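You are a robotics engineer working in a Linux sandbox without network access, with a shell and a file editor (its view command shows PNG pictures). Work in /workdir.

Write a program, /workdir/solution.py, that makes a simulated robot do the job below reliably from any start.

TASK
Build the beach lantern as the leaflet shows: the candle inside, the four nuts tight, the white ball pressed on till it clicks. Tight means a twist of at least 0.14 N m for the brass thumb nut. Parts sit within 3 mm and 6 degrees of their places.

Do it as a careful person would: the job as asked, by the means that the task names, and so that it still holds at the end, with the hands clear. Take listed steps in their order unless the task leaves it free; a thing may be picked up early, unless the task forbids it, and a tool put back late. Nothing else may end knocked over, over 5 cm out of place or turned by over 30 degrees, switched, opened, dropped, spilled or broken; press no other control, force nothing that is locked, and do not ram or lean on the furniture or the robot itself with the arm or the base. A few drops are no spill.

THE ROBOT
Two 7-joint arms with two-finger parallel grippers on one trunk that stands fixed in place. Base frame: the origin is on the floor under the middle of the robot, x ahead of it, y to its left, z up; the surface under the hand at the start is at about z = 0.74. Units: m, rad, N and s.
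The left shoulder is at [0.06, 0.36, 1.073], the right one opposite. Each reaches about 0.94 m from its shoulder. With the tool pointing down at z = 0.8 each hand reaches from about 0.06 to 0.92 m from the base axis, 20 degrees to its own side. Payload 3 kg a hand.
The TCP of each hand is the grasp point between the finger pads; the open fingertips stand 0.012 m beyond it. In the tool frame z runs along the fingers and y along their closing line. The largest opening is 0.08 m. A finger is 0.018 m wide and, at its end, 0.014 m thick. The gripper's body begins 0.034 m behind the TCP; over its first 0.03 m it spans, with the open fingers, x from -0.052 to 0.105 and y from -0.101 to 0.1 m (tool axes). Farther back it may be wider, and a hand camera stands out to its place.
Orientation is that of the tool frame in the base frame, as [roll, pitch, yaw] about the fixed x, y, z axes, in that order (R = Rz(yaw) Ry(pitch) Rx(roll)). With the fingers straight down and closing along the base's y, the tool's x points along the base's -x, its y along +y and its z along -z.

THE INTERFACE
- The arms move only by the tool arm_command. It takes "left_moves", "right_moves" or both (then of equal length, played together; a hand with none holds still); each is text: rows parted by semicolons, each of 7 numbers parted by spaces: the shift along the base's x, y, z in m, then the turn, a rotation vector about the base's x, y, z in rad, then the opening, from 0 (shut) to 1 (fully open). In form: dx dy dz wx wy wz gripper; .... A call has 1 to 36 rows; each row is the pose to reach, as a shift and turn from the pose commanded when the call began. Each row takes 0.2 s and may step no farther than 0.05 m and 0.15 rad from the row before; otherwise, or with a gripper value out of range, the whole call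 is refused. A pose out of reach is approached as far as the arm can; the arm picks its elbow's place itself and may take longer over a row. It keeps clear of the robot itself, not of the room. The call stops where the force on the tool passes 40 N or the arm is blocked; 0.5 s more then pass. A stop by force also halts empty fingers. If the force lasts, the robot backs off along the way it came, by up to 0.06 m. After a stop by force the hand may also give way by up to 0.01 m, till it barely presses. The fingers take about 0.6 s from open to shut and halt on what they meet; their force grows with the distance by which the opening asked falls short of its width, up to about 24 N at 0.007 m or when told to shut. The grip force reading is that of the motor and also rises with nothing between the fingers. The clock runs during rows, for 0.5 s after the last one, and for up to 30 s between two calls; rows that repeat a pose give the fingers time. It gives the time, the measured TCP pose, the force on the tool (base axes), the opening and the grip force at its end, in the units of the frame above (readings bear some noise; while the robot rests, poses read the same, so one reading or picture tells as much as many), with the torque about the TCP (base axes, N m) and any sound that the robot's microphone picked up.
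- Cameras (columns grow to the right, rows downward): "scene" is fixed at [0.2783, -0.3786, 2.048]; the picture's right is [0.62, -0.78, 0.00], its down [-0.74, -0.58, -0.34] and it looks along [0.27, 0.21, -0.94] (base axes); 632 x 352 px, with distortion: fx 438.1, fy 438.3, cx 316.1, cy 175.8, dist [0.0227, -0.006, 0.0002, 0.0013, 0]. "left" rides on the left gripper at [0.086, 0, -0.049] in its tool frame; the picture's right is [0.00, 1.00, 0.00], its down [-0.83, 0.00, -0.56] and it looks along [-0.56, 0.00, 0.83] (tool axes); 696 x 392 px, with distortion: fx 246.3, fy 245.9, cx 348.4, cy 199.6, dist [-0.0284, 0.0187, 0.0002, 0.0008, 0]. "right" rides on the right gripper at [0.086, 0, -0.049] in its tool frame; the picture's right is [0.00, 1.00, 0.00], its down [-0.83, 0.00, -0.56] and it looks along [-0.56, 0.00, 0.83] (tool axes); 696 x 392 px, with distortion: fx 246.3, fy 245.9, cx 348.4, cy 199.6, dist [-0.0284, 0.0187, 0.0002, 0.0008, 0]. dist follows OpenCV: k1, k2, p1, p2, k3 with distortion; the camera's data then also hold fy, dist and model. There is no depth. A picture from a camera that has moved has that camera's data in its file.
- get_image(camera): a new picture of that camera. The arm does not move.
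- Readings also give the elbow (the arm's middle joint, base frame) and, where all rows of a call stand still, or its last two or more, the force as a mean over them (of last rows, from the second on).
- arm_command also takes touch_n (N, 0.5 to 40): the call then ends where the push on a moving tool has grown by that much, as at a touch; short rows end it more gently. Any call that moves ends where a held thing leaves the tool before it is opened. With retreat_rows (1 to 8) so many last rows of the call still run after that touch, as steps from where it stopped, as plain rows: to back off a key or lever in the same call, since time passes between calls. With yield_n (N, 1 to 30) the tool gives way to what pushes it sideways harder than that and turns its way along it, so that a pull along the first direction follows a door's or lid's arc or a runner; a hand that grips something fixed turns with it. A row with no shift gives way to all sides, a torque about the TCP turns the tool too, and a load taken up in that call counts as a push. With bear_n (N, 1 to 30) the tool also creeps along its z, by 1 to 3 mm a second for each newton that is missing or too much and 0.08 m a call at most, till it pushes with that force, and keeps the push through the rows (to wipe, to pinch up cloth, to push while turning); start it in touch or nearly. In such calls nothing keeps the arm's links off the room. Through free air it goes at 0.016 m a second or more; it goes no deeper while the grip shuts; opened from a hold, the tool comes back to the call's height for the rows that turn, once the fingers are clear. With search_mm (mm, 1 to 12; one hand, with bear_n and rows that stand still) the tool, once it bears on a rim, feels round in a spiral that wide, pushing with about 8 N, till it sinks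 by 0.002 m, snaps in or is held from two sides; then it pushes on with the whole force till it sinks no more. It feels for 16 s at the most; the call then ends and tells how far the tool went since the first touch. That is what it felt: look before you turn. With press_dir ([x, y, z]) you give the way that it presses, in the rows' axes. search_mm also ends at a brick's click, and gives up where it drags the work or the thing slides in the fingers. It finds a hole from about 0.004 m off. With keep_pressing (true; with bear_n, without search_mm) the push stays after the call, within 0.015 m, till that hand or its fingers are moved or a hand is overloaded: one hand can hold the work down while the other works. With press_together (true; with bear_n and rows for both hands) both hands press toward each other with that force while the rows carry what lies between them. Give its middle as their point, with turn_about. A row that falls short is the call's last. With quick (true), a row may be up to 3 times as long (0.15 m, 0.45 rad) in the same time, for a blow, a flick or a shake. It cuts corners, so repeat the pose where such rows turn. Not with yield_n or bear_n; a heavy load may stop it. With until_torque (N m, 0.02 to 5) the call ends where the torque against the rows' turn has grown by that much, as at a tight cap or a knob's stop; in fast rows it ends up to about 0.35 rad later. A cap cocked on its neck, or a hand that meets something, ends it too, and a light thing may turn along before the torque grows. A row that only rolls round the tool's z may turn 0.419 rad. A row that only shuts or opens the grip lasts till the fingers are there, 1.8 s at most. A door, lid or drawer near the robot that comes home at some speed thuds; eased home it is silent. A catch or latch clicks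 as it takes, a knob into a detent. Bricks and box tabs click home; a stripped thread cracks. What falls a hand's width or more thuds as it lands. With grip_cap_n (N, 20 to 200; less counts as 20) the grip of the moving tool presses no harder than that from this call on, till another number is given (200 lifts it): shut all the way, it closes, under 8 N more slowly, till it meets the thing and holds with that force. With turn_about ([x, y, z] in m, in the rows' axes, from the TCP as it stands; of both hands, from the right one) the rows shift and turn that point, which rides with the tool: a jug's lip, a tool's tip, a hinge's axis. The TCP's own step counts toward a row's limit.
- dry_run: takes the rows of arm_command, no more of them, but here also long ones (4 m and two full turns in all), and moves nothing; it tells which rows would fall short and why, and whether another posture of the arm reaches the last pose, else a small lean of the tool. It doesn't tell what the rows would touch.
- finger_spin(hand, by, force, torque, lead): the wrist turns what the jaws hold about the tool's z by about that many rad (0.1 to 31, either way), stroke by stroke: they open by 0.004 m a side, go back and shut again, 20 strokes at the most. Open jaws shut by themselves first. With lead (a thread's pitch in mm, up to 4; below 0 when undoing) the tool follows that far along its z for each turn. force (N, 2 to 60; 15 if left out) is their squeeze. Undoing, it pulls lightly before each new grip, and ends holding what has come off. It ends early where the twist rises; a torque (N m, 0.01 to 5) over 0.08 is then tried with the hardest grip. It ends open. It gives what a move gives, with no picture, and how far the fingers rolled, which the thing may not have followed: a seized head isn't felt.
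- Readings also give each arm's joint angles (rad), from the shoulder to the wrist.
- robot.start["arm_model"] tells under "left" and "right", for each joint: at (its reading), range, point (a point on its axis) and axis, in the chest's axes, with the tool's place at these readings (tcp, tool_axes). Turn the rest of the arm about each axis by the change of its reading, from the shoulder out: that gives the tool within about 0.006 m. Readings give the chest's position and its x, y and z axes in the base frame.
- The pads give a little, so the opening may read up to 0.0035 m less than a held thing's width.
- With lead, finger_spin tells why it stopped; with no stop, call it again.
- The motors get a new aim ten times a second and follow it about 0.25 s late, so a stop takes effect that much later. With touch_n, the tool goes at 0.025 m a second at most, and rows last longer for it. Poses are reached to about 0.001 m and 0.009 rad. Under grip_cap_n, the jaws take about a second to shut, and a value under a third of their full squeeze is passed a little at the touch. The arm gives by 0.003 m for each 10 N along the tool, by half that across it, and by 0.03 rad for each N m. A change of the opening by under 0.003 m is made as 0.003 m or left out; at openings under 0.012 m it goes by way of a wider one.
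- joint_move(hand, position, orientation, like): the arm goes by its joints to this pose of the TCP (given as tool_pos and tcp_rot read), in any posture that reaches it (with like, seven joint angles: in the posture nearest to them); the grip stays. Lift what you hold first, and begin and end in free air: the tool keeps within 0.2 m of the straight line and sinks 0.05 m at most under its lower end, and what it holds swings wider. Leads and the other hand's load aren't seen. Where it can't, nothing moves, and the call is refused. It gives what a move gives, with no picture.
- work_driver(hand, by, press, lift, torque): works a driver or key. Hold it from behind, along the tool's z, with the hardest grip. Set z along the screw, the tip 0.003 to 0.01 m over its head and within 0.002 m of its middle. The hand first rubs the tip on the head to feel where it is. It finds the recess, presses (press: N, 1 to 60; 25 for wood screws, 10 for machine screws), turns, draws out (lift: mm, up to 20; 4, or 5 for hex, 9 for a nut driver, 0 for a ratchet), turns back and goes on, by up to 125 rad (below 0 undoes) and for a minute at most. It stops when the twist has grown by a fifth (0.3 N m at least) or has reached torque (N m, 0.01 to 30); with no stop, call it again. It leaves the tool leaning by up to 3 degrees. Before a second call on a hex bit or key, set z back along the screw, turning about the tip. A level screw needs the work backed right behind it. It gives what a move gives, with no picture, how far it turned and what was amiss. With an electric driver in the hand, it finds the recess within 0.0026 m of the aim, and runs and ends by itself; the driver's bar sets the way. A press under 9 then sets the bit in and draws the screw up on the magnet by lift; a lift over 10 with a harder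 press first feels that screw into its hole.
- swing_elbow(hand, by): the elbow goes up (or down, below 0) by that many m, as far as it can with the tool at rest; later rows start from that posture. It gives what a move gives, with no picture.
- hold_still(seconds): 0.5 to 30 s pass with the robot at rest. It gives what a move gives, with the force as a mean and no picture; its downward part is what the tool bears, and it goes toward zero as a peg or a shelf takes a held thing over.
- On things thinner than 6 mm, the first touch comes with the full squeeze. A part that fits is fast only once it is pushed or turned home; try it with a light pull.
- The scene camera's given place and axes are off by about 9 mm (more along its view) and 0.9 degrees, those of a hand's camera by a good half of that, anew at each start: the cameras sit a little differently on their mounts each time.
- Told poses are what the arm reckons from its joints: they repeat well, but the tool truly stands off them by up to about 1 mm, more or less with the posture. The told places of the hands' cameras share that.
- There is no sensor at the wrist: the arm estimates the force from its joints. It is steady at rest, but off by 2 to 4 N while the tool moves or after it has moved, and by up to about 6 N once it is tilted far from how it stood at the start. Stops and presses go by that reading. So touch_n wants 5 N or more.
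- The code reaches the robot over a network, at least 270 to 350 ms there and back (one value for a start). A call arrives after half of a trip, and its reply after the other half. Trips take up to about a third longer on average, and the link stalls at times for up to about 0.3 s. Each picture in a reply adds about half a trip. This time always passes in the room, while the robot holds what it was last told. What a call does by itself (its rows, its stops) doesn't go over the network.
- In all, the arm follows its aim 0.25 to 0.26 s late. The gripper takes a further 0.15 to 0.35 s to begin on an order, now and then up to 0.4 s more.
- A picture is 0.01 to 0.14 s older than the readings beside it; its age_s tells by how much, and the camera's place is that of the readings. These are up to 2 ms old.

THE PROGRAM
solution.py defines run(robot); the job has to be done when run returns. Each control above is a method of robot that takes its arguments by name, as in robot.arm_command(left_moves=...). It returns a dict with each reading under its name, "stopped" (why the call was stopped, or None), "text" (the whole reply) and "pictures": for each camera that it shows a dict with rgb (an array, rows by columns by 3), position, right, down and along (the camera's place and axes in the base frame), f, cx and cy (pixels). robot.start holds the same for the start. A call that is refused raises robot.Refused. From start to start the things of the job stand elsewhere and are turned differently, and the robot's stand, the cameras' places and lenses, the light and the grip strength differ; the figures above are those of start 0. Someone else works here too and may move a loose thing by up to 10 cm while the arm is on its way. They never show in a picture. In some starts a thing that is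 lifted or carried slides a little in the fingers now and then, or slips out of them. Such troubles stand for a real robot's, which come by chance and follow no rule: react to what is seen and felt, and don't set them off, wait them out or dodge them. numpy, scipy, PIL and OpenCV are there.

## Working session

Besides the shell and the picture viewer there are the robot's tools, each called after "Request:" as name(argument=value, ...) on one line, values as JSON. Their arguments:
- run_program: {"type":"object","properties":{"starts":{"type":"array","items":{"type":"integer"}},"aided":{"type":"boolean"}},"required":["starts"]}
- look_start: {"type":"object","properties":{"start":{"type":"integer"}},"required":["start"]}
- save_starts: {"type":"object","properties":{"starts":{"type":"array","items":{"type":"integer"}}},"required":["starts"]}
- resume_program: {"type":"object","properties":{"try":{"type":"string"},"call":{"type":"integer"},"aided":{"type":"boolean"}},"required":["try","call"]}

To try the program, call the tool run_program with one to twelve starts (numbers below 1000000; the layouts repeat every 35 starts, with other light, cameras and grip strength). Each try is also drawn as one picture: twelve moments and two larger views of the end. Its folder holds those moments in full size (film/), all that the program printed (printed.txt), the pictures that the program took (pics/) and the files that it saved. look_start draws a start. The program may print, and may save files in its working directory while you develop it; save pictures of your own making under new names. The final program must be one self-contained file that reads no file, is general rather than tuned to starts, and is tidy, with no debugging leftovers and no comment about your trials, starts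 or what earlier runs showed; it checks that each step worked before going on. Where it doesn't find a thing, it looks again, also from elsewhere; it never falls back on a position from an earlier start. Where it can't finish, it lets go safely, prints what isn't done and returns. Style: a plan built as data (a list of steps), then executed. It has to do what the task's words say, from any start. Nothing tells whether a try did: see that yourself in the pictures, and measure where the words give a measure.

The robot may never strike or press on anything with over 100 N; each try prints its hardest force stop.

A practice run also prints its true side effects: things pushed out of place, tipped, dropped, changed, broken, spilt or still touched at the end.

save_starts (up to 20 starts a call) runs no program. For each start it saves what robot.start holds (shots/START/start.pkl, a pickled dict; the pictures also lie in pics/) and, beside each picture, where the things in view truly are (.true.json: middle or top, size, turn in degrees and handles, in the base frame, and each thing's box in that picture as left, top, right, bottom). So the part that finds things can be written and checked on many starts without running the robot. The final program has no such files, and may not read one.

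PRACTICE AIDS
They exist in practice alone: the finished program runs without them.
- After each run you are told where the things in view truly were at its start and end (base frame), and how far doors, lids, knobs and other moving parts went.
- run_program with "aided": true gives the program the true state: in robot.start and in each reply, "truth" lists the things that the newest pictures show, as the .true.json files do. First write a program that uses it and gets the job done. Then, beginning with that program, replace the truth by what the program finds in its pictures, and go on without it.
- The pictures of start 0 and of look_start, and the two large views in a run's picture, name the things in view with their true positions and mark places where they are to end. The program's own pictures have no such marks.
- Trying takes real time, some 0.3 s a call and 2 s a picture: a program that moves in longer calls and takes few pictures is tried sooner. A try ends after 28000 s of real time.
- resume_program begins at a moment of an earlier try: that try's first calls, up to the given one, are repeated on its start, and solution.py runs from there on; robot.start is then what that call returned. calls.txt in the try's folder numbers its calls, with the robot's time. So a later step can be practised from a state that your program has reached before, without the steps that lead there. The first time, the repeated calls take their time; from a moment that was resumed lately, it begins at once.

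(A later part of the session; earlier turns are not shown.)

```bash
cd /workdir; ls; wc -l src/*.py dev/*.py; cat src/00_head.py src/10_geometry.py src/20_shapes.py src/25_parts.py
```

```text
dev
exp
pics
runs
shots
solution.py
src
start0
tools
view
   19 src/00_head.py
   71 src/10_geometry.py
  118 src/20_shapes.py
  183 src/25_parts.py
  185 src/30_vision.py
  221 src/35_search.py
  157 src/40_arm.py
  142 src/50_scene.py
  146 src/55_planning.py
  398 src/60_steps.py
   59 src/90_run.py
  142 dev/95_dev.py
 1841 total
"""Builds the beach lantern: cup, candle, posts, panes, top frame, nuts, hood and ball.

The hand cameras find the parts by colour and then fit each part's edges to the picture.
The same fit calibrates the cameras and measures how a part sits in the fingers.
"""
import itertools
from dataclasses import dataclass, replace
from functools import cached_property

import cv2
import numpy as np
from scipy import ndimage
from scipy.spatial import ConvexHull, cKDTree
from scipy.spatial.transform import Rotation


class Trouble(Exception):
    """Something did not go as it should; the step may be tried again."""


# ---------------------------------------------------------------------------------------------
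# Poses (4 x 4 matrices; lengths in m, angles in rad)
# ---------------------------------------------------------------------------------------------

UP = np.array([0.0, 0.0, 1.0])
QUARTER = np.pi / 2
FINGERS_DOWN = np.diag([-1.0, 1.0, -1.0])
inverse = np.linalg.inv


def turn(vector):
    return Rotation.from_rotvec(vector).as_matrix()


def turn_vector(matrix):
    return Rotation.from_matrix(matrix).as_rotvec()


def pose(position=(0, 0, 0), rotation=None):
    result = np.eye(4)
    result[:3, 3] = position
    if rotation is not None:
        result[:3, :3] = rotation
    return result


def upright(x, y, z, yaw=0.0):
    return pose((x, y, z), turn(yaw * UP))


def twist(six):
    return pose(six[:3], turn(six[3:]))


def shifted(frame, shift):
    return pose(frame[:3, 3] + shift, frame[:3, :3])


def carry(frame, points):
    return np.asarray(points) @ frame[:3, :3].T + frame[:3, 3]


def yaw_of(frame):
    return np.arctan2(frame[1, 0], frame[0, 0])


def level(frame):
    return upright(*frame[:3, 3], yaw_of(frame))


def wrapped(angle, period=2 * np.pi):
    return (angle + period / 2) % period - period / 2


def unit(vectors):
    return vectors / (np.linalg.norm(vectors, axis=-1, keepdims=True) + 1e-12)


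def dot(a, b):
    return (a * b).sum(axis=-1)


def heading(angle):
    return np.array([np.cos(angle), np.sin(angle), 0.0])


def apart(a, b):
    """Level distance between two poses."""
    return np.linalg.norm(a[:2, 3] - b[:2, 3])


# ---------------------------------------------------------------------------------------------
# Shapes
# ---------------------------------------------------------------------------------------------

class Solid:
    """A convex body, given by its corners."""

    def __init__(self, corners):
        self.corners = np.asarray(corners, float)
        self.hull = ConvexHull(self.corners)
        self.planes = np.unique(self.hull.equations.round(7), axis=0)

    def distance(self, points):
        """Distance of the points from the body; it comes out short beside an edge."""
        return (points @ self.planes[:, :3].T + self.planes[:, 3]).max(axis=1)

    def hides(self, eye, points, margin):
        """Which points the body, grown by the margin, hides from the eye."""
        start = self.planes[:, :3] @ eye + self.planes[:, 3] - margin
        slope = (points - eye) @ self.planes[:, :3].T
        crossing = -start / np.where(np.abs(slope) < 1e-12, 1e-12, slope)
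        enters = np.where(slope < 0, crossing, 0.0).max(axis=1)
        leaves = np.where(slope >= 0, crossing, 1.0).min(axis=1)
        return enters < np.minimum(leaves, 1.0)

    @cached_property
    def wire(self):
        """Points along the edges, for clearance checks."""
        return np.array([sample[0] for sample in self.edges(0.005)] + list(self.corners))

    def edges(self, spacing, least=1):
        """Samples along the edges, each a point, a tangent and the two faces' normals."""
        normals = self.hull.equations[:, :3]
        samples = []
        for face, others in enumerate(self.hull.neighbors):
            for k, other in enumerate(others):
                if other > face and normals[face] @ normals[other] < 0.9999:
                    a, b = self.corners[np.delete(self.hull.simplices[face], k)]
                    faces = sorted((normals[face], normals[other]), key=lambda n: (-round(n[2], 3), abs(n[1])))
                    samples += edge_samples(a, b, *faces, spacing, least)
        return samples


def edge_samples(a, b, face, other_face, spacing, least=1):
    count = max(least, int(round(np.linalg.norm(b - a) / spacing)))
    return [(a + (b - a) * (k + 1) / (count + 1), unit(b - a), face, other_face) for k in range(count)]


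def box(xs, ys, zs):
    return Solid(list(itertools.product(xs, ys, zs)))


def slab(half_x, half_y, bottom, top):
    return box((-half_x, half_x), (-half_y, half_y), (bottom, top))


def mirrored(*corners):
    """A body with these corners on all four sides of its z axis."""
    return Solid([(x * sx, y * sy, z) for x, y, z in corners for sx, sy in CORNERS])


def circle(radius, z, centre=(0, 0), sides=32):
    angles = np.arange(sides) * 2 * np.pi / sides
    return np.c_[centre[0] + radius * np.cos(angles), centre[1] + radius * np.sin(angles),
                 np.full(sides, z)]


def square(half, z, centre=(0, 0)):
    return np.array([(centre[0] + half * x, centre[1] + half * y, z) for x, y in CORNERS])


def turned(*profile, centre=(0, 0), sides=32):
    """A convex body of revolution through the (radius, height) pairs."""
    return Solid(np.vstack([circle(radius, z, centre, sides) for radius, z in profile]))


def opening(loop, spacing):
    """Edge samples of a hole in a top face; its loop runs anticlockwise."""
    samples = []
    for a, b in zip(loop, np.roll(loop, -1, axis=0)):
        samples += edge_samples(a, b, UP, unit(np.cross(UP, b - a)), spacing)
    return samples


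class Shape:
    """What a thing looks like: its solids, the edges to fit, and the colour lost across them.

    Without a tone, any change of colour counts as an edge.
    """

    def __init__(self, solids, holes=(), tone=None, spacing=0.003, keep=None, least=1):
        self.solids = solids
        self.tone = tone
        self.wire = np.vstack([solid.wire for solid in solids])
        self.height = self.wire[:, 2].max()
        samples = [s for solid in solids for s in solid.edges(spacing, least)]
        samples = [s for s in samples if keep is None or keep(s[0])]
        samples += [s for loop in holes for s in opening(loop, spacing)]
        self.point, self.tangent, self.face, self.other_face = np.array(samples).swapaxes(0, 1)
        self.sharp = dot(self.face, self.other_face) < 0.6

    def outline(self, eye):
        """The edges that the eye sees: points, tangents and directions off the nearer face."""
        sight = unit(eye - self.point)
        facing, other_facing = dot(self.face, sight), dot(self.other_face, sight)
        crease = self.sharp & (np.minimum(facing, other_facing) > (0.12 if self.tone is None else 0)) & (facing > 0.12)
        rim = (facing * other_facing <= 0) & ~(self.sharp & (np.maximum(facing, other_facing) < 0.05))
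        for solid in self.solids:
            hidden = solid.hides(eye, self.point, -0.0004)
            crease, rim = crease & ~hidden, rim & ~hidden
        seen = np.where((facing > 0)[:, None], self.face, self.other_face)
        beyond = np.where((facing > 0)[:, None], self.other_face, self.face)
        outward = unit(beyond - seen * dot(seen, beyond)[:, None])
        outward = np.where(rim[:, None], unit(self.face + self.other_face), outward)
        use = crease | rim
        return self.point[use], self.tangent[use], outward[use]



# ---------------------------------------------------------------------------------------------
# The hand and the parts (a part's frame has its origin in the middle of its underside)
# ---------------------------------------------------------------------------------------------

TABLE = 0.74
FULL_OPENING = 0.08
CORNERS = ((1, 1), (-1, 1), (-1, -1), (1, -1))
EDGE_FLOOR = 0.02
FIXED = 1e-6

MOUNT = pose((0.086, 0, -0.048), turn((0, -0.5978, 0)) @ turn(QUARTER * UP))
HAND = [mirrored((0.024, 0.04, -0.034), (0.02, 0.102, -0.034), (0.033, 0.04, -0.1), (0.025, 0.102, -0.1)),
        box((-0.053, 0), (-0.017, 0.017), (-0.085, -0.038)),
        Solid([(x, y, z) for y in (-0.022, 0.022)
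               for x, z in ((0.02, -0.1), (0.02, -0.08), (0.088, -0.041), (0.108, -0.062), (0.093, -0.081))]),
        mirrored((0.044, 0.025, -0.108), (0.029, 0.092, -0.11), (0.046, 0.03, -0.15), (0.029, 0.092, -0.14)),
        turned((0.05, -0.15), (0.06, -0.18), (0.06, -0.3), sides=8)]


def finger_solids(gap, margin=0.0):
    profile = ((0, 0.012), (0.014, 0.012), (0.026, -0.034), (0.006, -0.034), (0, -0.012))
    return [Solid([(x * (0.009 + margin), side * (gap / 2 + y), z) for x in (-1, 1) for y, z in profile])
            for side in (1, -1)]


def stance(position, yaw=0.0, tilt=0.0):
    """A tool pose. At yaw 0 the camera is on the robot's side; tilt swings the fingers from it."""
    return pose(position, turn(yaw * UP) @ turn((0, -tilt, 0)) @ FINGERS_DOWN)


@dataclass(eq=False)
class Kind:
    """A kind of part: how it looks, how it is searched for and how it is held."""

    name: str
    shape: Shape
    tint: str                   # its colour
    marks: list                 # the outline, and any holes, that it shows from all sides
    turns: int = 0              # how many ways round it looks alike; 0 if it is round
    rest: float = 0.0           # how high above the table it stands at first
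    count: int = 1
    width: float = 0.0          # between the pads
    spare: float = 0.008        # room left at each pad when the fingers go round it
    grips: list = ()            # tool poses in its frame
    play: tuple = (0.0005, FIXED, FIXED, FIXED)     # doubt about its height, leans and turn at rest
    sway: float = 0.02          # how far it may swing between the pads
    windows: tuple = (6, 4, 3, 2, 1.5)              # pixels within which its edges are sought, round by round
    crown: Shape = None         # what shows of it from afar, if the rest is hidden

    @property
    def opening(self):
        return min(self.width + 2 * self.spare, FULL_OPENING)


@dataclass(eq=False)
class Part:
    kind: Kind
    place: np.ndarray

    @property
    def stands(self):
        return self.place[2, 2] > 0.975

    @property
    def settled(self):
        """Its pose, less any slight lean."""
        return level(self.place) if self.stands else self.place

    @property
    def play(self):
        return self.kind.play if self.stands else (0.002, 0.1, 0.1, FIXED)

    @property
    def middle(self):
        return carry(self.place, self.kind.shape.height / 2 * UP)

    def bodies(self, frame=np.eye(4)):
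        return [(solid, frame @ self.place) for solid in self.kind.shape.solids]


def ways_round(kind, place):
    """The poses in which a part fills a place equally well."""
    count = kind.turns or 24
    return [place @ upright(0, 0, 0, 2 * np.pi * k / count) for k in range(count)]


def resting(kind, place):
    """The pose, raised or lowered till the part touches the table."""
    return shifted(place, (TABLE - carry(place, kind.shape.wire)[:, 2].min()) * UP)


RODS = [(0.047 * x, 0.047 * y) for x, y in CORNERS]
BLUE, GREEN = np.array([-0.2, 0, 1.0]), np.array([-1.0, 1.2, -0.2])
BASE_TOP, ROD_TOP = 0.02, 0.137
TILTS = (0, 0.15, 0.3, 0.42, 0.53, -0.15, -0.3, -0.45, -0.6, -0.72)


def straight_rim(top):
    """Keeps a plate's upper edges, less the rounded corners; shadows blur the lower ones."""
    return lambda p: abs(p[2] - top) < 1e-6 and min(abs(p[:2])) < 0.056 < max(abs(p[:2]))


def lowest_grip(tilt):
    """The height of the tool at which a corner of a finger just clears the table."""
    return 0.0018 + 0.012 * np.cos(tilt) + 0.009 * abs(np.sin(tilt))


def round_grips(height=0.0):
    return [stance(max(height, lowest_grip(tilt)) * UP, yaw, tilt)
            for yaw in np.arange(24) * np.pi / 12 for tilt in TILTS]


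def cramped_grips(kind):
    """More grips for a round part, also off its middle, for places where the hand has little room."""
    height = min(grip[2, 3] for grip in kind.grips)
    return [stance(max(height, lowest_grip(tilt)) * UP + off * heading(yaw), yaw, tilt)
            for yaw in np.arange(48) * np.pi / 24 for tilt in TILTS for off in (-0.005, 0, 0.005)
            if off * tilt <= 0]


BASE = Kind(
    "base",
    Shape([slab(0.063, 0.063, 0, BASE_TOP)]
          + [turned((0.0028, BASE_TOP), (0.0028, ROD_TOP), centre=rod, sides=6) for rod in RODS],
          [circle(0.0243, BASE_TOP)], BLUE, 0.004, straight_rim(BASE_TOP)),
    "blue", [square(0.063, BASE_TOP)], turns=4, width=0.005, spare=0.012, play=(0.0005, 0.002, 0.002, 0.1),
    grips=[stance((*rod, 0.113), np.arctan2(rod[1], rod[0]) + side * QUARTER) for rod in RODS for side in (1, -1)])
ROD = Kind(
    "rod", Shape([turned((0.0024, 0.1), (0.0024, ROD_TOP - 0.001), (0.0016, ROD_TOP), sides=12)],
                 spacing=0.002, keep=lambda p: p[2] > 0.101), "pale", [])
CUP = Kind(
    "cup", Shape([turned((0.0226, 0), (0.0226, 0.0176))]),
    "brass", [circle(0.022, 0.012)], width=0.046, grips=round_grips(0.017))
CANDLE = Kind(
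    "candle", Shape([turned((0.0198, 0), (0.0198, 0.0505), (0.0185, 0.052))]),
    "pale", [circle(0.0195, 0.052)], width=0.04, grips=round_grips(0.042))
POST_TOP = [square(0.009, 0.104), circle(0.0032, 0.104, sides=10),
            square(0.002, 0.104, (0.007, 0)), square(0.002, 0.104, (0, 0.007))]
POST = Kind(
    "post", Shape([slab(0.009, 0.009, 0, 0.104)], POST_TOP[1:2], spacing=0.002,
                  keep=lambda p: max(p[:2]) < 0.008 or min(abs(p[:2])) > 0.0028),
    "pale", [circle(0.01, 0.104)], turns=1, rest=0.01, count=4, width=0.018, spare=0.006,
    play=(0.0005, 0.004, 0.004, 0.05), sway=0.05, windows=(2.5, 2, 1.5),
    grips=[stance((0, 0, 0.0985), k * QUARTER) for k in range(4)])
PANE = Kind(
    "pane", Shape([slab(0.041, 0.0015, 0, 0.099)], tone=GREEN, spacing=0.005, least=5),
    "green", [square(1, 0.096) * (0.041, 0.0015, 1)], turns=2, rest=0.006, count=4, width=0.003,
    play=(0.0005, 0.04, 0.005, 0.1), sway=0.05,
    crown=Shape([slab(0.041, 0.0015, 0, 0.099)], tone=GREEN, spacing=0.005, least=5, keep=lambda p: p[2] > 0.07),
    grips=[stance((x, 0, 0.094), yaw, tilt) for x in (0, -0.022, 0.022) for yaw in (0, np.pi)
           for tilt in (0, 0.1, 0.2, -0.1, -0.2)])
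FRAME = Kind(
    "top frame",
    Shape([slab(0.063, 0.063, 0, 0.01)], [circle(0.03, 0.01)] + [circle(0.0032, 0.01, rod, 8) for rod in RODS],
          BLUE, 0.004, straight_rim(0.01)),
    "blue", [square(0.063, 0.01), circle(0.03, 0.01)], turns=4, width=0.034, spare=0.006,
    play=(0.0005, 0.002, 0.002, 0.1),
    grips=[stance(0.046 * heading(k * QUARTER) + lowest_grip(tilt) * UP, (k + side) * QUARTER, tilt)
           for k in range(4) for side in (1, -1) for tilt in (0, 0.15, 0.3, -0.15, -0.3)])
NUT = Kind(
    "nut", Shape([turned((0.009, 0), (0.009, 0.011), (0.008, 0.012), sides=20)], [circle(0.0025, 0.012, sides=10)]),
    "brass", [circle(0.009, 0.009)], count=4, width=0.018, spare=0.006, grips=round_grips(),
    play=(0.006, FIXED, FIXED, FIXED))
HOOD = Kind(
    "hood",
    Shape([turned((0.038, 0.007), (0.038, 0.008), (0.0145, 0.0235)), turned((0.0145, 0.0235), (0.0145, 0.0405)),
           turned((0.019, 0.0405), (0.019, 0.0415), (0.003, 0.0456)),
           turned((0.0027, 0.0456), (0.0027, 0.0525), (0.0008, 0.056), sides=12)]),
    "copper", [circle(0.038, 0.012)], width=0.038, grips=round_grips(0.041))
BALL = Kind(
    "ball",
    Shape([turned(*[(0.011 * np.cos(a), 0.0105 + 0.011 * np.sin(a)) for a in np.linspace(-1.2, 1.4, 10)], sides=20)]),
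    "pale", [circle(0.011, 0.011)], width=0.022, spare=0.006, sway=FIXED, grips=round_grips())
STRIP = Kind(
    "strip", Shape([slab(0.018, 0.085, 0, 0.008)], spacing=0.004, keep=lambda p: p[2] > 0.007),
    "beech", [square(1, 0.008) * (0.018, 0.085, 1)], turns=2)
LEAFLET = Kind(
    "leaflet",
    Shape([Solid([(x, y, z) for y in (-0.209, 0.209) for x, z in ((0, 0), (0.156, 0.3), (0.2, 0))])],
          tone=BLUE, spacing=0.01, keep=lambda p: p[0] < 0.14 and p[2] > 1.9 * p[0] - 0.001),
    "pale", [square(1, 0) * (0.02, 0.209, 1) + (0.02, 0, 0)], turns=1)
```

```bash
cd /workdir; cat src/30_vision.py src/35_search.py
```

```text
# ---------------------------------------------------------------------------------------------
# Pictures and edge fitting
# ---------------------------------------------------------------------------------------------

class View:
    """A hand camera's picture, with the places that it was taken from."""

    def __init__(self, picture, arm):
        self.arm = arm
        self.gap = arm.gap
        self.held = arm.held and replace(arm.held)
        self.rgb = np.asarray(picture["rgb"], np.float32)
        self.light = (self.rgb / 255) ** 2.2
        left, _, right = np.linalg.svd(np.array([picture[k] for k in ("right", "down", "along")]).T)
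        self.told = pose(picture["position"], left @ right)
        self.tool = self.told @ inverse(MOUNT)
        self.focal = np.array([picture["f"], picture.get("fy", picture["f"])])
        self.centre = np.array([picture["cx"], picture["cy"]])
        self.distortion = picture.get("dist", np.zeros(5))

    @property
    def camera(self):
        return self.told @ self.arm.mount_error

    def pixels(self, points):
        """Where points in the camera's frame show; far off the picture if they are behind it."""
        k1, k2, p1, p2, k3 = self.distortion
        x, y = (np.clip(points[..., k] / np.maximum(points[..., 2], 1e-4), -3, 3) for k in (0, 1))
        r2 = x * x + y * y
        radial = 1 + r2 * (k1 + r2 * (k2 + r2 * k3))
        bent = np.stack([x * radial + 2 * p1 * x * y + p2 * (r2 + 2 * x * x),
                         y * radial + p1 * (r2 + 2 * y * y) + 2 * p2 * x * y], axis=-1)
        return np.where((r2 < 4)[..., None], bent * self.focal + self.centre, -1e4)

    def project(self, points):
        return self.pixels(carry(inverse(self.camera), points))

    def inside(self, pixels, border=4):
        return ((pixels > border) & (pixels < np.array(self.rgb.shape[1::-1]) - 1 - border)).all(axis=-1)

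    @cached_property
    def fingers(self):
        return [(solid, self.tool) for solid in finger_solids(self.gap, 0.003)]

    @cached_property
    def hand(self):
        """The fingers and what they hold."""
        return self.fingers + (self.held.bodies(self.tool) if self.held else [])

    @cached_property
    def wood(self):
        """The colour of the table, in linear light and of unit length."""
        pixels = self.project(grid(TABLE, (0.4, 0.84), (-0.5, 0.33), 0.01))
        colours = unit(sample(self.light, pixels)[self.inside(pixels)])
        return unit(np.median(np.vstack([colours] + [self.arm.wood] * 150), axis=0))

    @cached_property
    def tints(self):
        """For each named colour, how surely each pixel has it."""
        log = np.log(cv2.GaussianBlur(self.light, (0, 0), 0.7) / self.wood + 0.003) / 2.2
        red, yellow = log[..., 0] - log[..., 1], log[..., 1] - log[..., 2]
        dark = ramp(np.median(log[..., 1]) - log[..., 1], 0.8, 1.2) * ramp(red, 0, 0.1)
        tints = {"blue": ramp(-yellow, 0.4, 0.6),
                 "green": ramp(-red, 0.15, 0.35) * ramp(yellow - red, 0.05, 0.2) * ramp(yellow, -0.5, -0.35),
                 "pale": ramp(-red - yellow, 0.08, 0.25) * ramp(red, -0.4, -0.3),
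                 "brass": np.maximum(ramp(yellow, 0.15, 0.5), dark),
                 "copper": ramp(red, 0.15, 0.35),
                 "beech": ramp(red, 0, 0.06) * ramp(-red, -0.2, -0.12)}
        return {name: tint.astype(np.float32) for name, tint in tints.items()}

    def clear_of(self, bodies):
        """A mask that is zero where the bodies show."""
        mask = np.ones(self.rgb.shape[:2], np.float32)
        for solid, place in bodies:
            points = carry(inverse(self.camera) @ place, solid.wire)
            pixels = self.pixels(points)
            pixels = pixels[pixels[:, 0] > -1e3]
            if len(pixels):
                cv2.fillConvexPoly(mask, cv2.convexHull(pixels.round().astype(np.int32)), 0)
        return cv2.erode(mask, np.ones((5, 5)))


def ramp(values, low, high):
    return np.clip((values - low) / (high - low), 0, 1)


def grid(z, xs, ys, cell):
    return np.stack(np.meshgrid(np.arange(*xs, cell), np.arange(*ys, cell), [z], indexing="ij"), axis=-1)[:, :, 0]


def sample(image, pixels, how=cv2.INTER_LINEAR):
    pixels = pixels.astype(np.float32)
    return cv2.remap(image, pixels[..., 0], pixels[..., 1], how)


class Sighting:
    """One shape in one view; frame(x) gives its pose in the camera's frame for the unknowns x."""

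    def __init__(self, view, shape, frame, blockers=()):
        self.view, self.shape, self.frame, self.blockers = view, shape, frame, blockers
        self.points = self.found = self.normals = self.strong = None

    def predict(self, x):
        """Works out where the unhidden edges should show, and their outward normals."""
        view, frame = self.view, self.frame(x)
        points, tangents, outward = self.shape.outline(inverse(frame)[:3, 3])
        pixels = view.pixels(carry(frame, points))
        use = view.inside(pixels, 6)
        for solid, place in self.view.fingers + list(self.blockers):
            camera = inverse(place) @ view.camera
            use &= ~solid.hides(camera[:3, 3], carry(camera @ frame, points), 0.0008)
        points, pixels = points[use], pixels[use]
        along = view.pixels(carry(frame, points + 1e-4 * tangents[use])) - pixels
        normals = unit(along[:, ::-1] * (1, -1))
        off = view.pixels(carry(frame, points + 1e-4 * outward[use])) - pixels
        self.points, self.normals = points, normals * np.sign(dot(off, normals))[:, None]
        return pixels

    def strength(self, pixels, offsets):
        """How strong an edge lies at each offset along the normals."""
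        line = pixels[:, None] + self.normals[:, None] * offsets[None, :, None]
        across = (self.normals[:, ::-1] * (1, -1))[:, None]
        inner, outer = (sum(sample(self.view.light, line + side * self.normals[:, None] + k * across,
                                   cv2.INTER_CUBIC) for k in (-0.8, 0, 0.8)) / 3 for side in (-0.5, 0.5))
        brightness = np.linalg.norm(inner, axis=-1).mean(axis=1) + 0.01
        step = (inner - outer) / brightness[:, None, None]
        if self.shape.tone is not None:
            return np.maximum(step @ self.shape.tone, 0)
        # Grain and shadows only change how much of the wood's colour there is, so that counts less.
        wood = self.view.wood
        return np.linalg.norm(step - 0.8 * (step @ wood)[..., None] * wood, axis=-1)

    def search(self, x, window):
        """Finds the edge that lies best within so many pixels of each predicted one."""
        pixels = self.predict(x)
        if not len(pixels):
            self.found, self.strong = pixels, np.zeros(0, bool)
            return
        offsets = np.arange(-window - 1.5, window + 1.51, 0.25)
        strength = self.strength(pixels, offsets)
        peaks = (strength >= ndimage.maximum_filter1d(strength, 5, axis=1)) & (np.abs(offsets) <= window)
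        best = (strength * peaks * np.exp(-0.5 * (offsets / window) ** 2)).argmax(axis=1)
        rows = np.arange(len(best))
        height = strength[rows, best] * peaks[rows, best]
        weight = np.maximum(strength - 0.6 * height[:, None], 0) * (np.abs(offsets - offsets[best, None]) <= 1.5)
        self.found = pixels + self.normals * (weight @ offsets / (weight.sum(axis=1) + 1e-9))[:, None]
        self.strong = height > EDGE_FLOOR

    def misses(self, x):
        """Pixels between the predicted and the found edges."""
        return dot(self.view.pixels(carry(self.frame(x), self.points)) - self.found, self.normals)


class Fit:
    """Fits unknowns, known to be zero within their spreads, to the edges of some sightings.

    One more unknown takes up the part of a pixel by which all outlines seem swollen or shrunk.
    """

    def __init__(self, sightings, spreads, windows=(5, 3, 2, 1.5), start=None):
        spreads = np.append(spreads, 0.3)
        x = np.zeros(len(spreads)) if start is None else np.append(start, 0)

        def misses(values):
            return [s.misses(values[:-1]) + values[-1] for s in sightings]

        for window in windows:
            for sighting in sightings:
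                sighting.search(x[:-1], window)
            strong = np.concatenate([s.strong for s in sightings])
            miss = np.concatenate(misses(x))
            slopes = np.array([(np.concatenate(misses(x + 1e-6 * e)) - miss) / 1e-6 for e in np.eye(len(x))]).T
            step = np.zeros(len(x))
            for scale in np.geomspace(window, max(0.6, window / 3), 6):
                weight = strong / (1 + ((miss + slopes @ step) / scale) ** 2) ** 2
                information = slopes.T @ (slopes * weight[:, None]) + np.diag(spreads ** -2)
                step = -np.linalg.solve(information, slopes.T @ (weight * miss) + x / spreads ** 2)
            x = x + step
        self.x = x[:-1]
        self.surprise = ((x / spreads) ** 2).sum()
        agreeing = [s.strong & (np.abs(miss) < 0.9) for s, miss in zip(sightings, misses(x))]
        self.count = int(sum(a.sum() for a in agreeing))
        self.share = self.count / max(1, sum(len(a) for a in agreeing))
        self.shares = [a.mean() if len(a) else 0.0 for a in agreeing]


# ---------------------------------------------------------------------------------------------
# Searching the table
# ---------------------------------------------------------------------------------------------

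CELL = 0.002


def from_above(views, images, masks, points):
    """The mean, over the views, of what their images show at the points; near views count more."""
    total = weights = 0
    for view, image, mask in zip(views, images, masks):
        pixels = view.project(points)
        weight = sample(mask, pixels) * 0.1 / ((points - view.camera[:3, 3]) ** 2).sum(axis=-1)
        total, weights = total + weight * sample(image, pixels), weights + weight
    return total / (weights + 0.05)


def stencil(marks, yaw, cell):
    """A filter that takes the mean round an outline, and in its holes, from the mean within it."""
    reach = int(np.linalg.norm(marks[0][:, :2], axis=1).max() / cell) + 7
    zones = np.zeros((2 * reach + 1, 2 * reach + 1), np.uint8)
    for k, loop in enumerate(marks):
        cells = carry(upright(0, 0, 0, yaw), loop)[:, 1::-1] / cell + reach
        cv2.fillPoly(zones, [(cells * 16).round().astype(np.int32)], 2 if k else 1, shift=4)
    away = ndimage.distance_transform_edt(zones == 0)
    others = [zone / zone.sum() for zone in ((away > 1.2) & (away < 5.2), zones == 2) if zone.any()]
    return ((zones == 1) / (zones == 1).sum() - np.mean(others, axis=0)).astype(np.float32)


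def matches(image, points, marks, yaws, cell):
    """Scores and poses at which an image from above matches the marks, best first."""
    scores = np.array([cv2.filter2D(image.astype(np.float32), -1, stencil(marks, yaw, cell),
                                    borderType=cv2.BORDER_REPLICATE) for yaw in yaws])
    tops = ndimage.maximum_filter(scores, 9, mode=("wrap", "nearest", "nearest"))
    found = [(scores[k, i, j], upright(*points[i, j] - marks[0][0, 2] * UP, yaws[k]))
             for k, i, j in np.argwhere((scores == tops) & (scores > 0.05))]
    return sorted(found, key=lambda pair: -pair[0])


def candidates(views, kind, bounds, bodies=(), yaws=None):
    """Scores and poses of the places that have a kind's colour in its outline, best first."""
    points = grid(TABLE + kind.rest + kind.marks[0][0, 2], *bounds, CELL)
    masks = [view.clear_of(view.hand + list(bodies)) for view in views]
    tint = from_above(views, [view.tints[kind.tint] for view in views], masks, points)
    if yaws is None:
        yaws = np.arange(0, 2 * np.pi / kind.turns, 0.06) if kind.turns else [0.0]
    return matches(tint, points, kind.marks, yaws, CELL)


def likeliest(views, kind, bounds, yaws=None):
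    """The pose of a large thing that has to be there."""
    for _, place in candidates(views, kind, bounds, yaws=yaws):
        return place
    raise Trouble(f"the {kind.name} is not to be seen")


def refine(views, kind, place, spreads, windows=(5, 3, 2, 1.5), bodies=()):
    """Fits a standing part's pose to the views; the spreads go along and about its own axes."""
    fit = Fit([Sighting(view, kind.shape, lambda x, seen=inverse(view.camera) @ place: seen @ twist(x), bodies)
               for view in views], spreads, windows)
    return place @ twist(fit.x), fit


def refine_together(views, parts, about, spreads, windows, around):
    """Fits one level shift and turn, about a pose, to parts that stand fast together."""
    def sighting(view, part):
        seen, offset = inverse(view.camera) @ about, inverse(about) @ part.place
        blockers = [body for other in around if other is not part and other.kind is not BASE for body in other.bodies()]
        return Sighting(view, part.kind.shape, lambda x: seen @ upright(x[0], x[1], 0, x[2]) @ offset, blockers)

    fit = Fit([sighting(view, part) for view in views for part in parts], spreads, windows)
    return about @ upright(fit.x[0], fit.x[1], 0, fit.x[2]) @ inverse(about), fit


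def refine_held(view, kind, place):
    """A held part's pose in the tool's frame: about as it was, or else slid down and swung."""
    tool = inverse(view.camera) @ view.tool
    down = -view.tool[2, :3]

    def attempt(slide, spreads, windows):
        start = shifted(place, slide * down)
        fit = Fit([Sighting(view, kind.shape, lambda x: tool @ twist(x) @ start)], spreads, windows)
        return twist(fit.x) @ start, fit

    steady = attempt(0, (0.0007, 0.0005, 0.0004, 0.006, min(kind.sway, 0.006), 0.006), (4, 3, 2, 1.5))
    slid = [attempt(slide, (0.0015, 0.0005, 0.002, 0.006, kind.sway, 0.006), (6, 4, 3, 2, 1.5))
            for slide in np.arange(0, 0.02, 0.003)]
    best = max(slid, key=lambda pair: pair[1].share - 0.01 * pair[1].surprise)
    return best if best[1].share > steady[1].share + 0.08 else steady


def bore_darkness(views, place):
    """How much darker than the face round it a nut's bore looks, where a view sees a face."""
    scores = []
    for view, (height, outward) in itertools.product(views, ((NUT.shape.height, 1), (0, -1))):
        rings = view.project(carry(place, [circle(radius, height, sides=12) for radius in (0.001, 0.0058)]))
        if outward * unit(view.camera[:3, 3] - place[:3, 3]) @ place[:3, 2] > 0.35 and view.inside(rings).all():
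            bore, face = np.median(sample(view.light, rings).sum(axis=-1), axis=1)
            scores.append(np.clip(1 - bore / (face + 1e-6), -0.3, 1))
    return sum(scores) / (len(scores) + 0.5)


def refine_nut(views, place, bodies):
    """The best fit of a nut that stands about there, or else leans or lies on its side."""
    def best(starts, spreads):
        fits = [refine(views, NUT, start, spreads, NUT.windows, bodies) for start in starts]
        return max(((fit.share + 0.5 * bore_darkness(views, found), found, fit) for found, fit in fits),
                   key=lambda option: option[0])

    x, y = place[:2, 3]
    score, *standing = best([upright(x, y, TABLE + z) for z in (0, STRIP.shape.height)], (0.008, 0.008, *NUT.play))
    if score > 1:
        return standing
    middle = pose(-NUT.shape.height / 2 * UP)
    starts = [resting(NUT, upright(x, y, 0, yaw) @ twist((0, 0, 0, 0, lean, 0)) @ middle)
              for lean in (0.55, QUARTER) for yaw in np.arange(12) * np.pi / 6]
    toppled_score, *toppled = best(starts, (0.004, 0.004, 0.001, 0.1, 0.1, FIXED))
    return toppled if toppled_score > score + 0.12 else standing


def refine_found(views, kind, place, bodies):
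    """The best fit of a part whose colour shows about there."""
    if kind is NUT:
        return refine_nut(views, place, bodies)
    starts = [by_grooves(views, shifted(place, -drop * UP)) for drop in (0, POST.rest)] if kind is POST else [place]
    seen = replace(kind, shape=kind.crown or kind.shape)
    return max((refine(views, seen, start, (0.008, 0.008, *kind.play), kind.windows, bodies) for start in starts),
               key=lambda pair: pair[1].share)


def find(views, kind, count, bounds, bodies):
    """Up to so many poses at which both the colour and the edges of a kind of part show."""
    found = []
    options = candidates(views, kind, bounds, bodies, yaws=[0.0] if kind is POST else None)
    for score, place in options[:36 if kind is PANE else count + 3]:
        if score > (0.08 if kind is PANE else max(0.3, 0.4 * options[0][0])):
            near = [view for view in views if view.inside(view.project(place[:3, 3]), 10)]
            near = sorted(near, key=lambda view: apart(view.camera, place))[:10] or views[:1]
            hiding = [(solid, at) for solid, at in bodies if apart(at, place) < 0.15]
            place, fit = refine_found(near, kind, place, hiding)
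            if fit.share > (0.5 if kind is PANE else 0.45):
                found.append((fit.share + (kind is not PANE) * score, place))
    chosen = []
    for _, place in sorted(found, key=lambda pair: -pair[0]):
        if all(apart(place, other) > (0.04 if kind is PANE else 0.015) for other in chosen):
            chosen.append(place)
    return chosen[:count]


def by_grooves(views, place):
    """A post's pose from the pattern on its top, turned so that the grooves face its x and y."""
    x, y, z = carry(place, POST.shape.height * UP)
    points = grid(z, (x - 0.02, x + 0.02), (y - 0.02, y + 0.02), 0.0005)
    images = [np.minimum(view.light[..., 2] / (np.percentile(sample(view.light[..., 2], view.project(points)), 93) + 1e-3), 1)
              for view in views]
    top = from_above(views, images, [view.clear_of(view.hand) for view in views], points)
    options = matches(top, points, POST_TOP, np.arange(0, 2 * np.pi, 0.05), 0.0005)
    return options[0][1] if options else place


def calibrate(views, plates):
    """Fits each camera's true place on its hand together with the places of the blue plates."""
    arms = list(dict.fromkeys(view.arm for view in views))

    def frame(view, number):
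        own, plate = 6 * arms.index(view.arm), 6 * (len(arms) + number)
        return lambda x: inverse(view.told @ twist(x[own:own + 6])) @ plates[number][1] @ twist(x[plate:plate + 6])

    spreads = [0.01] * 6 * len(arms) + [0.02, 0.02, 0.0002, 0.001, 0.001, 0.1] * len(plates)
    start = None
    for some in ([view for view in views if view.tool[2, 3] > 1], views, views):
        fit = Fit([Sighting(view, kind.shape, frame(view, k)) for view in some for k, (kind, _) in enumerate(plates)],
                  spreads, (14, 10, 6, 4, 2, 1.5), start)
        start = fit.x
    for k, arm in enumerate(arms):
        arm.mount_error = twist(fit.x[6 * k:6 * k + 6])
    return fit


def table_bounds(views):
    """The table's front edge and its right and left edges: the strongest long lines near them."""
    points = grid(TABLE, (0.2, 1.0), (-0.72, 0.54), CELL)
    masks = [view.clear_of(view.hand) for view in views]
    seen = from_above(views, masks, masks, points)
    colour = np.dstack([np.log(from_above(views, [view.light[..., k] for view in views], masks, points)
                               / (seen + 1e-3) + 0.01) for k in range(3)])
    colour[seen < 0.6] = np.nan

    def edge(strips, places, low, high):
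        change = np.linalg.norm(np.nan_to_num(strips[4:] - strips[:-4]).mean(axis=1), axis=-1)
        places = places[2:-2]
        return places[(change * (places > low) * (places < high)).argmax()]

    xs, ys = points[:, 0, 0], points[0, :, 1]
    lengthwise = colour[xs > 0.4].swapaxes(0, 1)
    return (edge(colour[:, np.abs(ys) < 0.4], xs, 0.2, 0.42),
            edge(lengthwise, ys, -0.72, -0.45), edge(lengthwise, ys, 0.28, 0.54))


def find_leaflet(views):
    """The leaflet's pose: its edges tell how far off it stands, and its white foot how far aside."""
    place = likeliest(views, LEAFLET, ((0.6, 1.1), (-0.45, 0.35)), np.linspace(-0.15, 0.15, 11))
    masks = [view.clear_of(view.hand) for view in views]
    ys = np.arange(-0.4, 0.4, CELL)
    for _ in range(2):
        place, _ = refine(views, LEAFLET, place, (0.02, 0.003, FIXED, FIXED, FIXED, 0.05), (12, 8, 5, 3, 2))
        foot = carry(place, np.c_[np.full(len(ys), 0.002), ys, np.full(len(ys), 0.003)])[None]
        white = from_above(views, [view.tints["pale"] for view in views], masks, foot)[0]
        place = place @ pose((0, ys[ndimage.uniform_filter1d(white, int(0.418 / CELL)).argmax()], 0))
    return place


def find_strip(views, leaflet):
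    """The pose of the low wooden strip in front of the leaflet, or None."""
    x, y = leaflet[:2, 3]
    for _, place in candidates(views, STRIP, ((0.6, x), (y - 0.15, y + 0.15)), Part(LEAFLET, leaflet).bodies(),
                               np.linspace(-0.5, 0.5, 21))[:1]:
        place, fit = refine(views, STRIP, place, (0.005, 0.005, FIXED, FIXED, FIXED, 0.05))
        return place if fit.share > 0.6 else None
```

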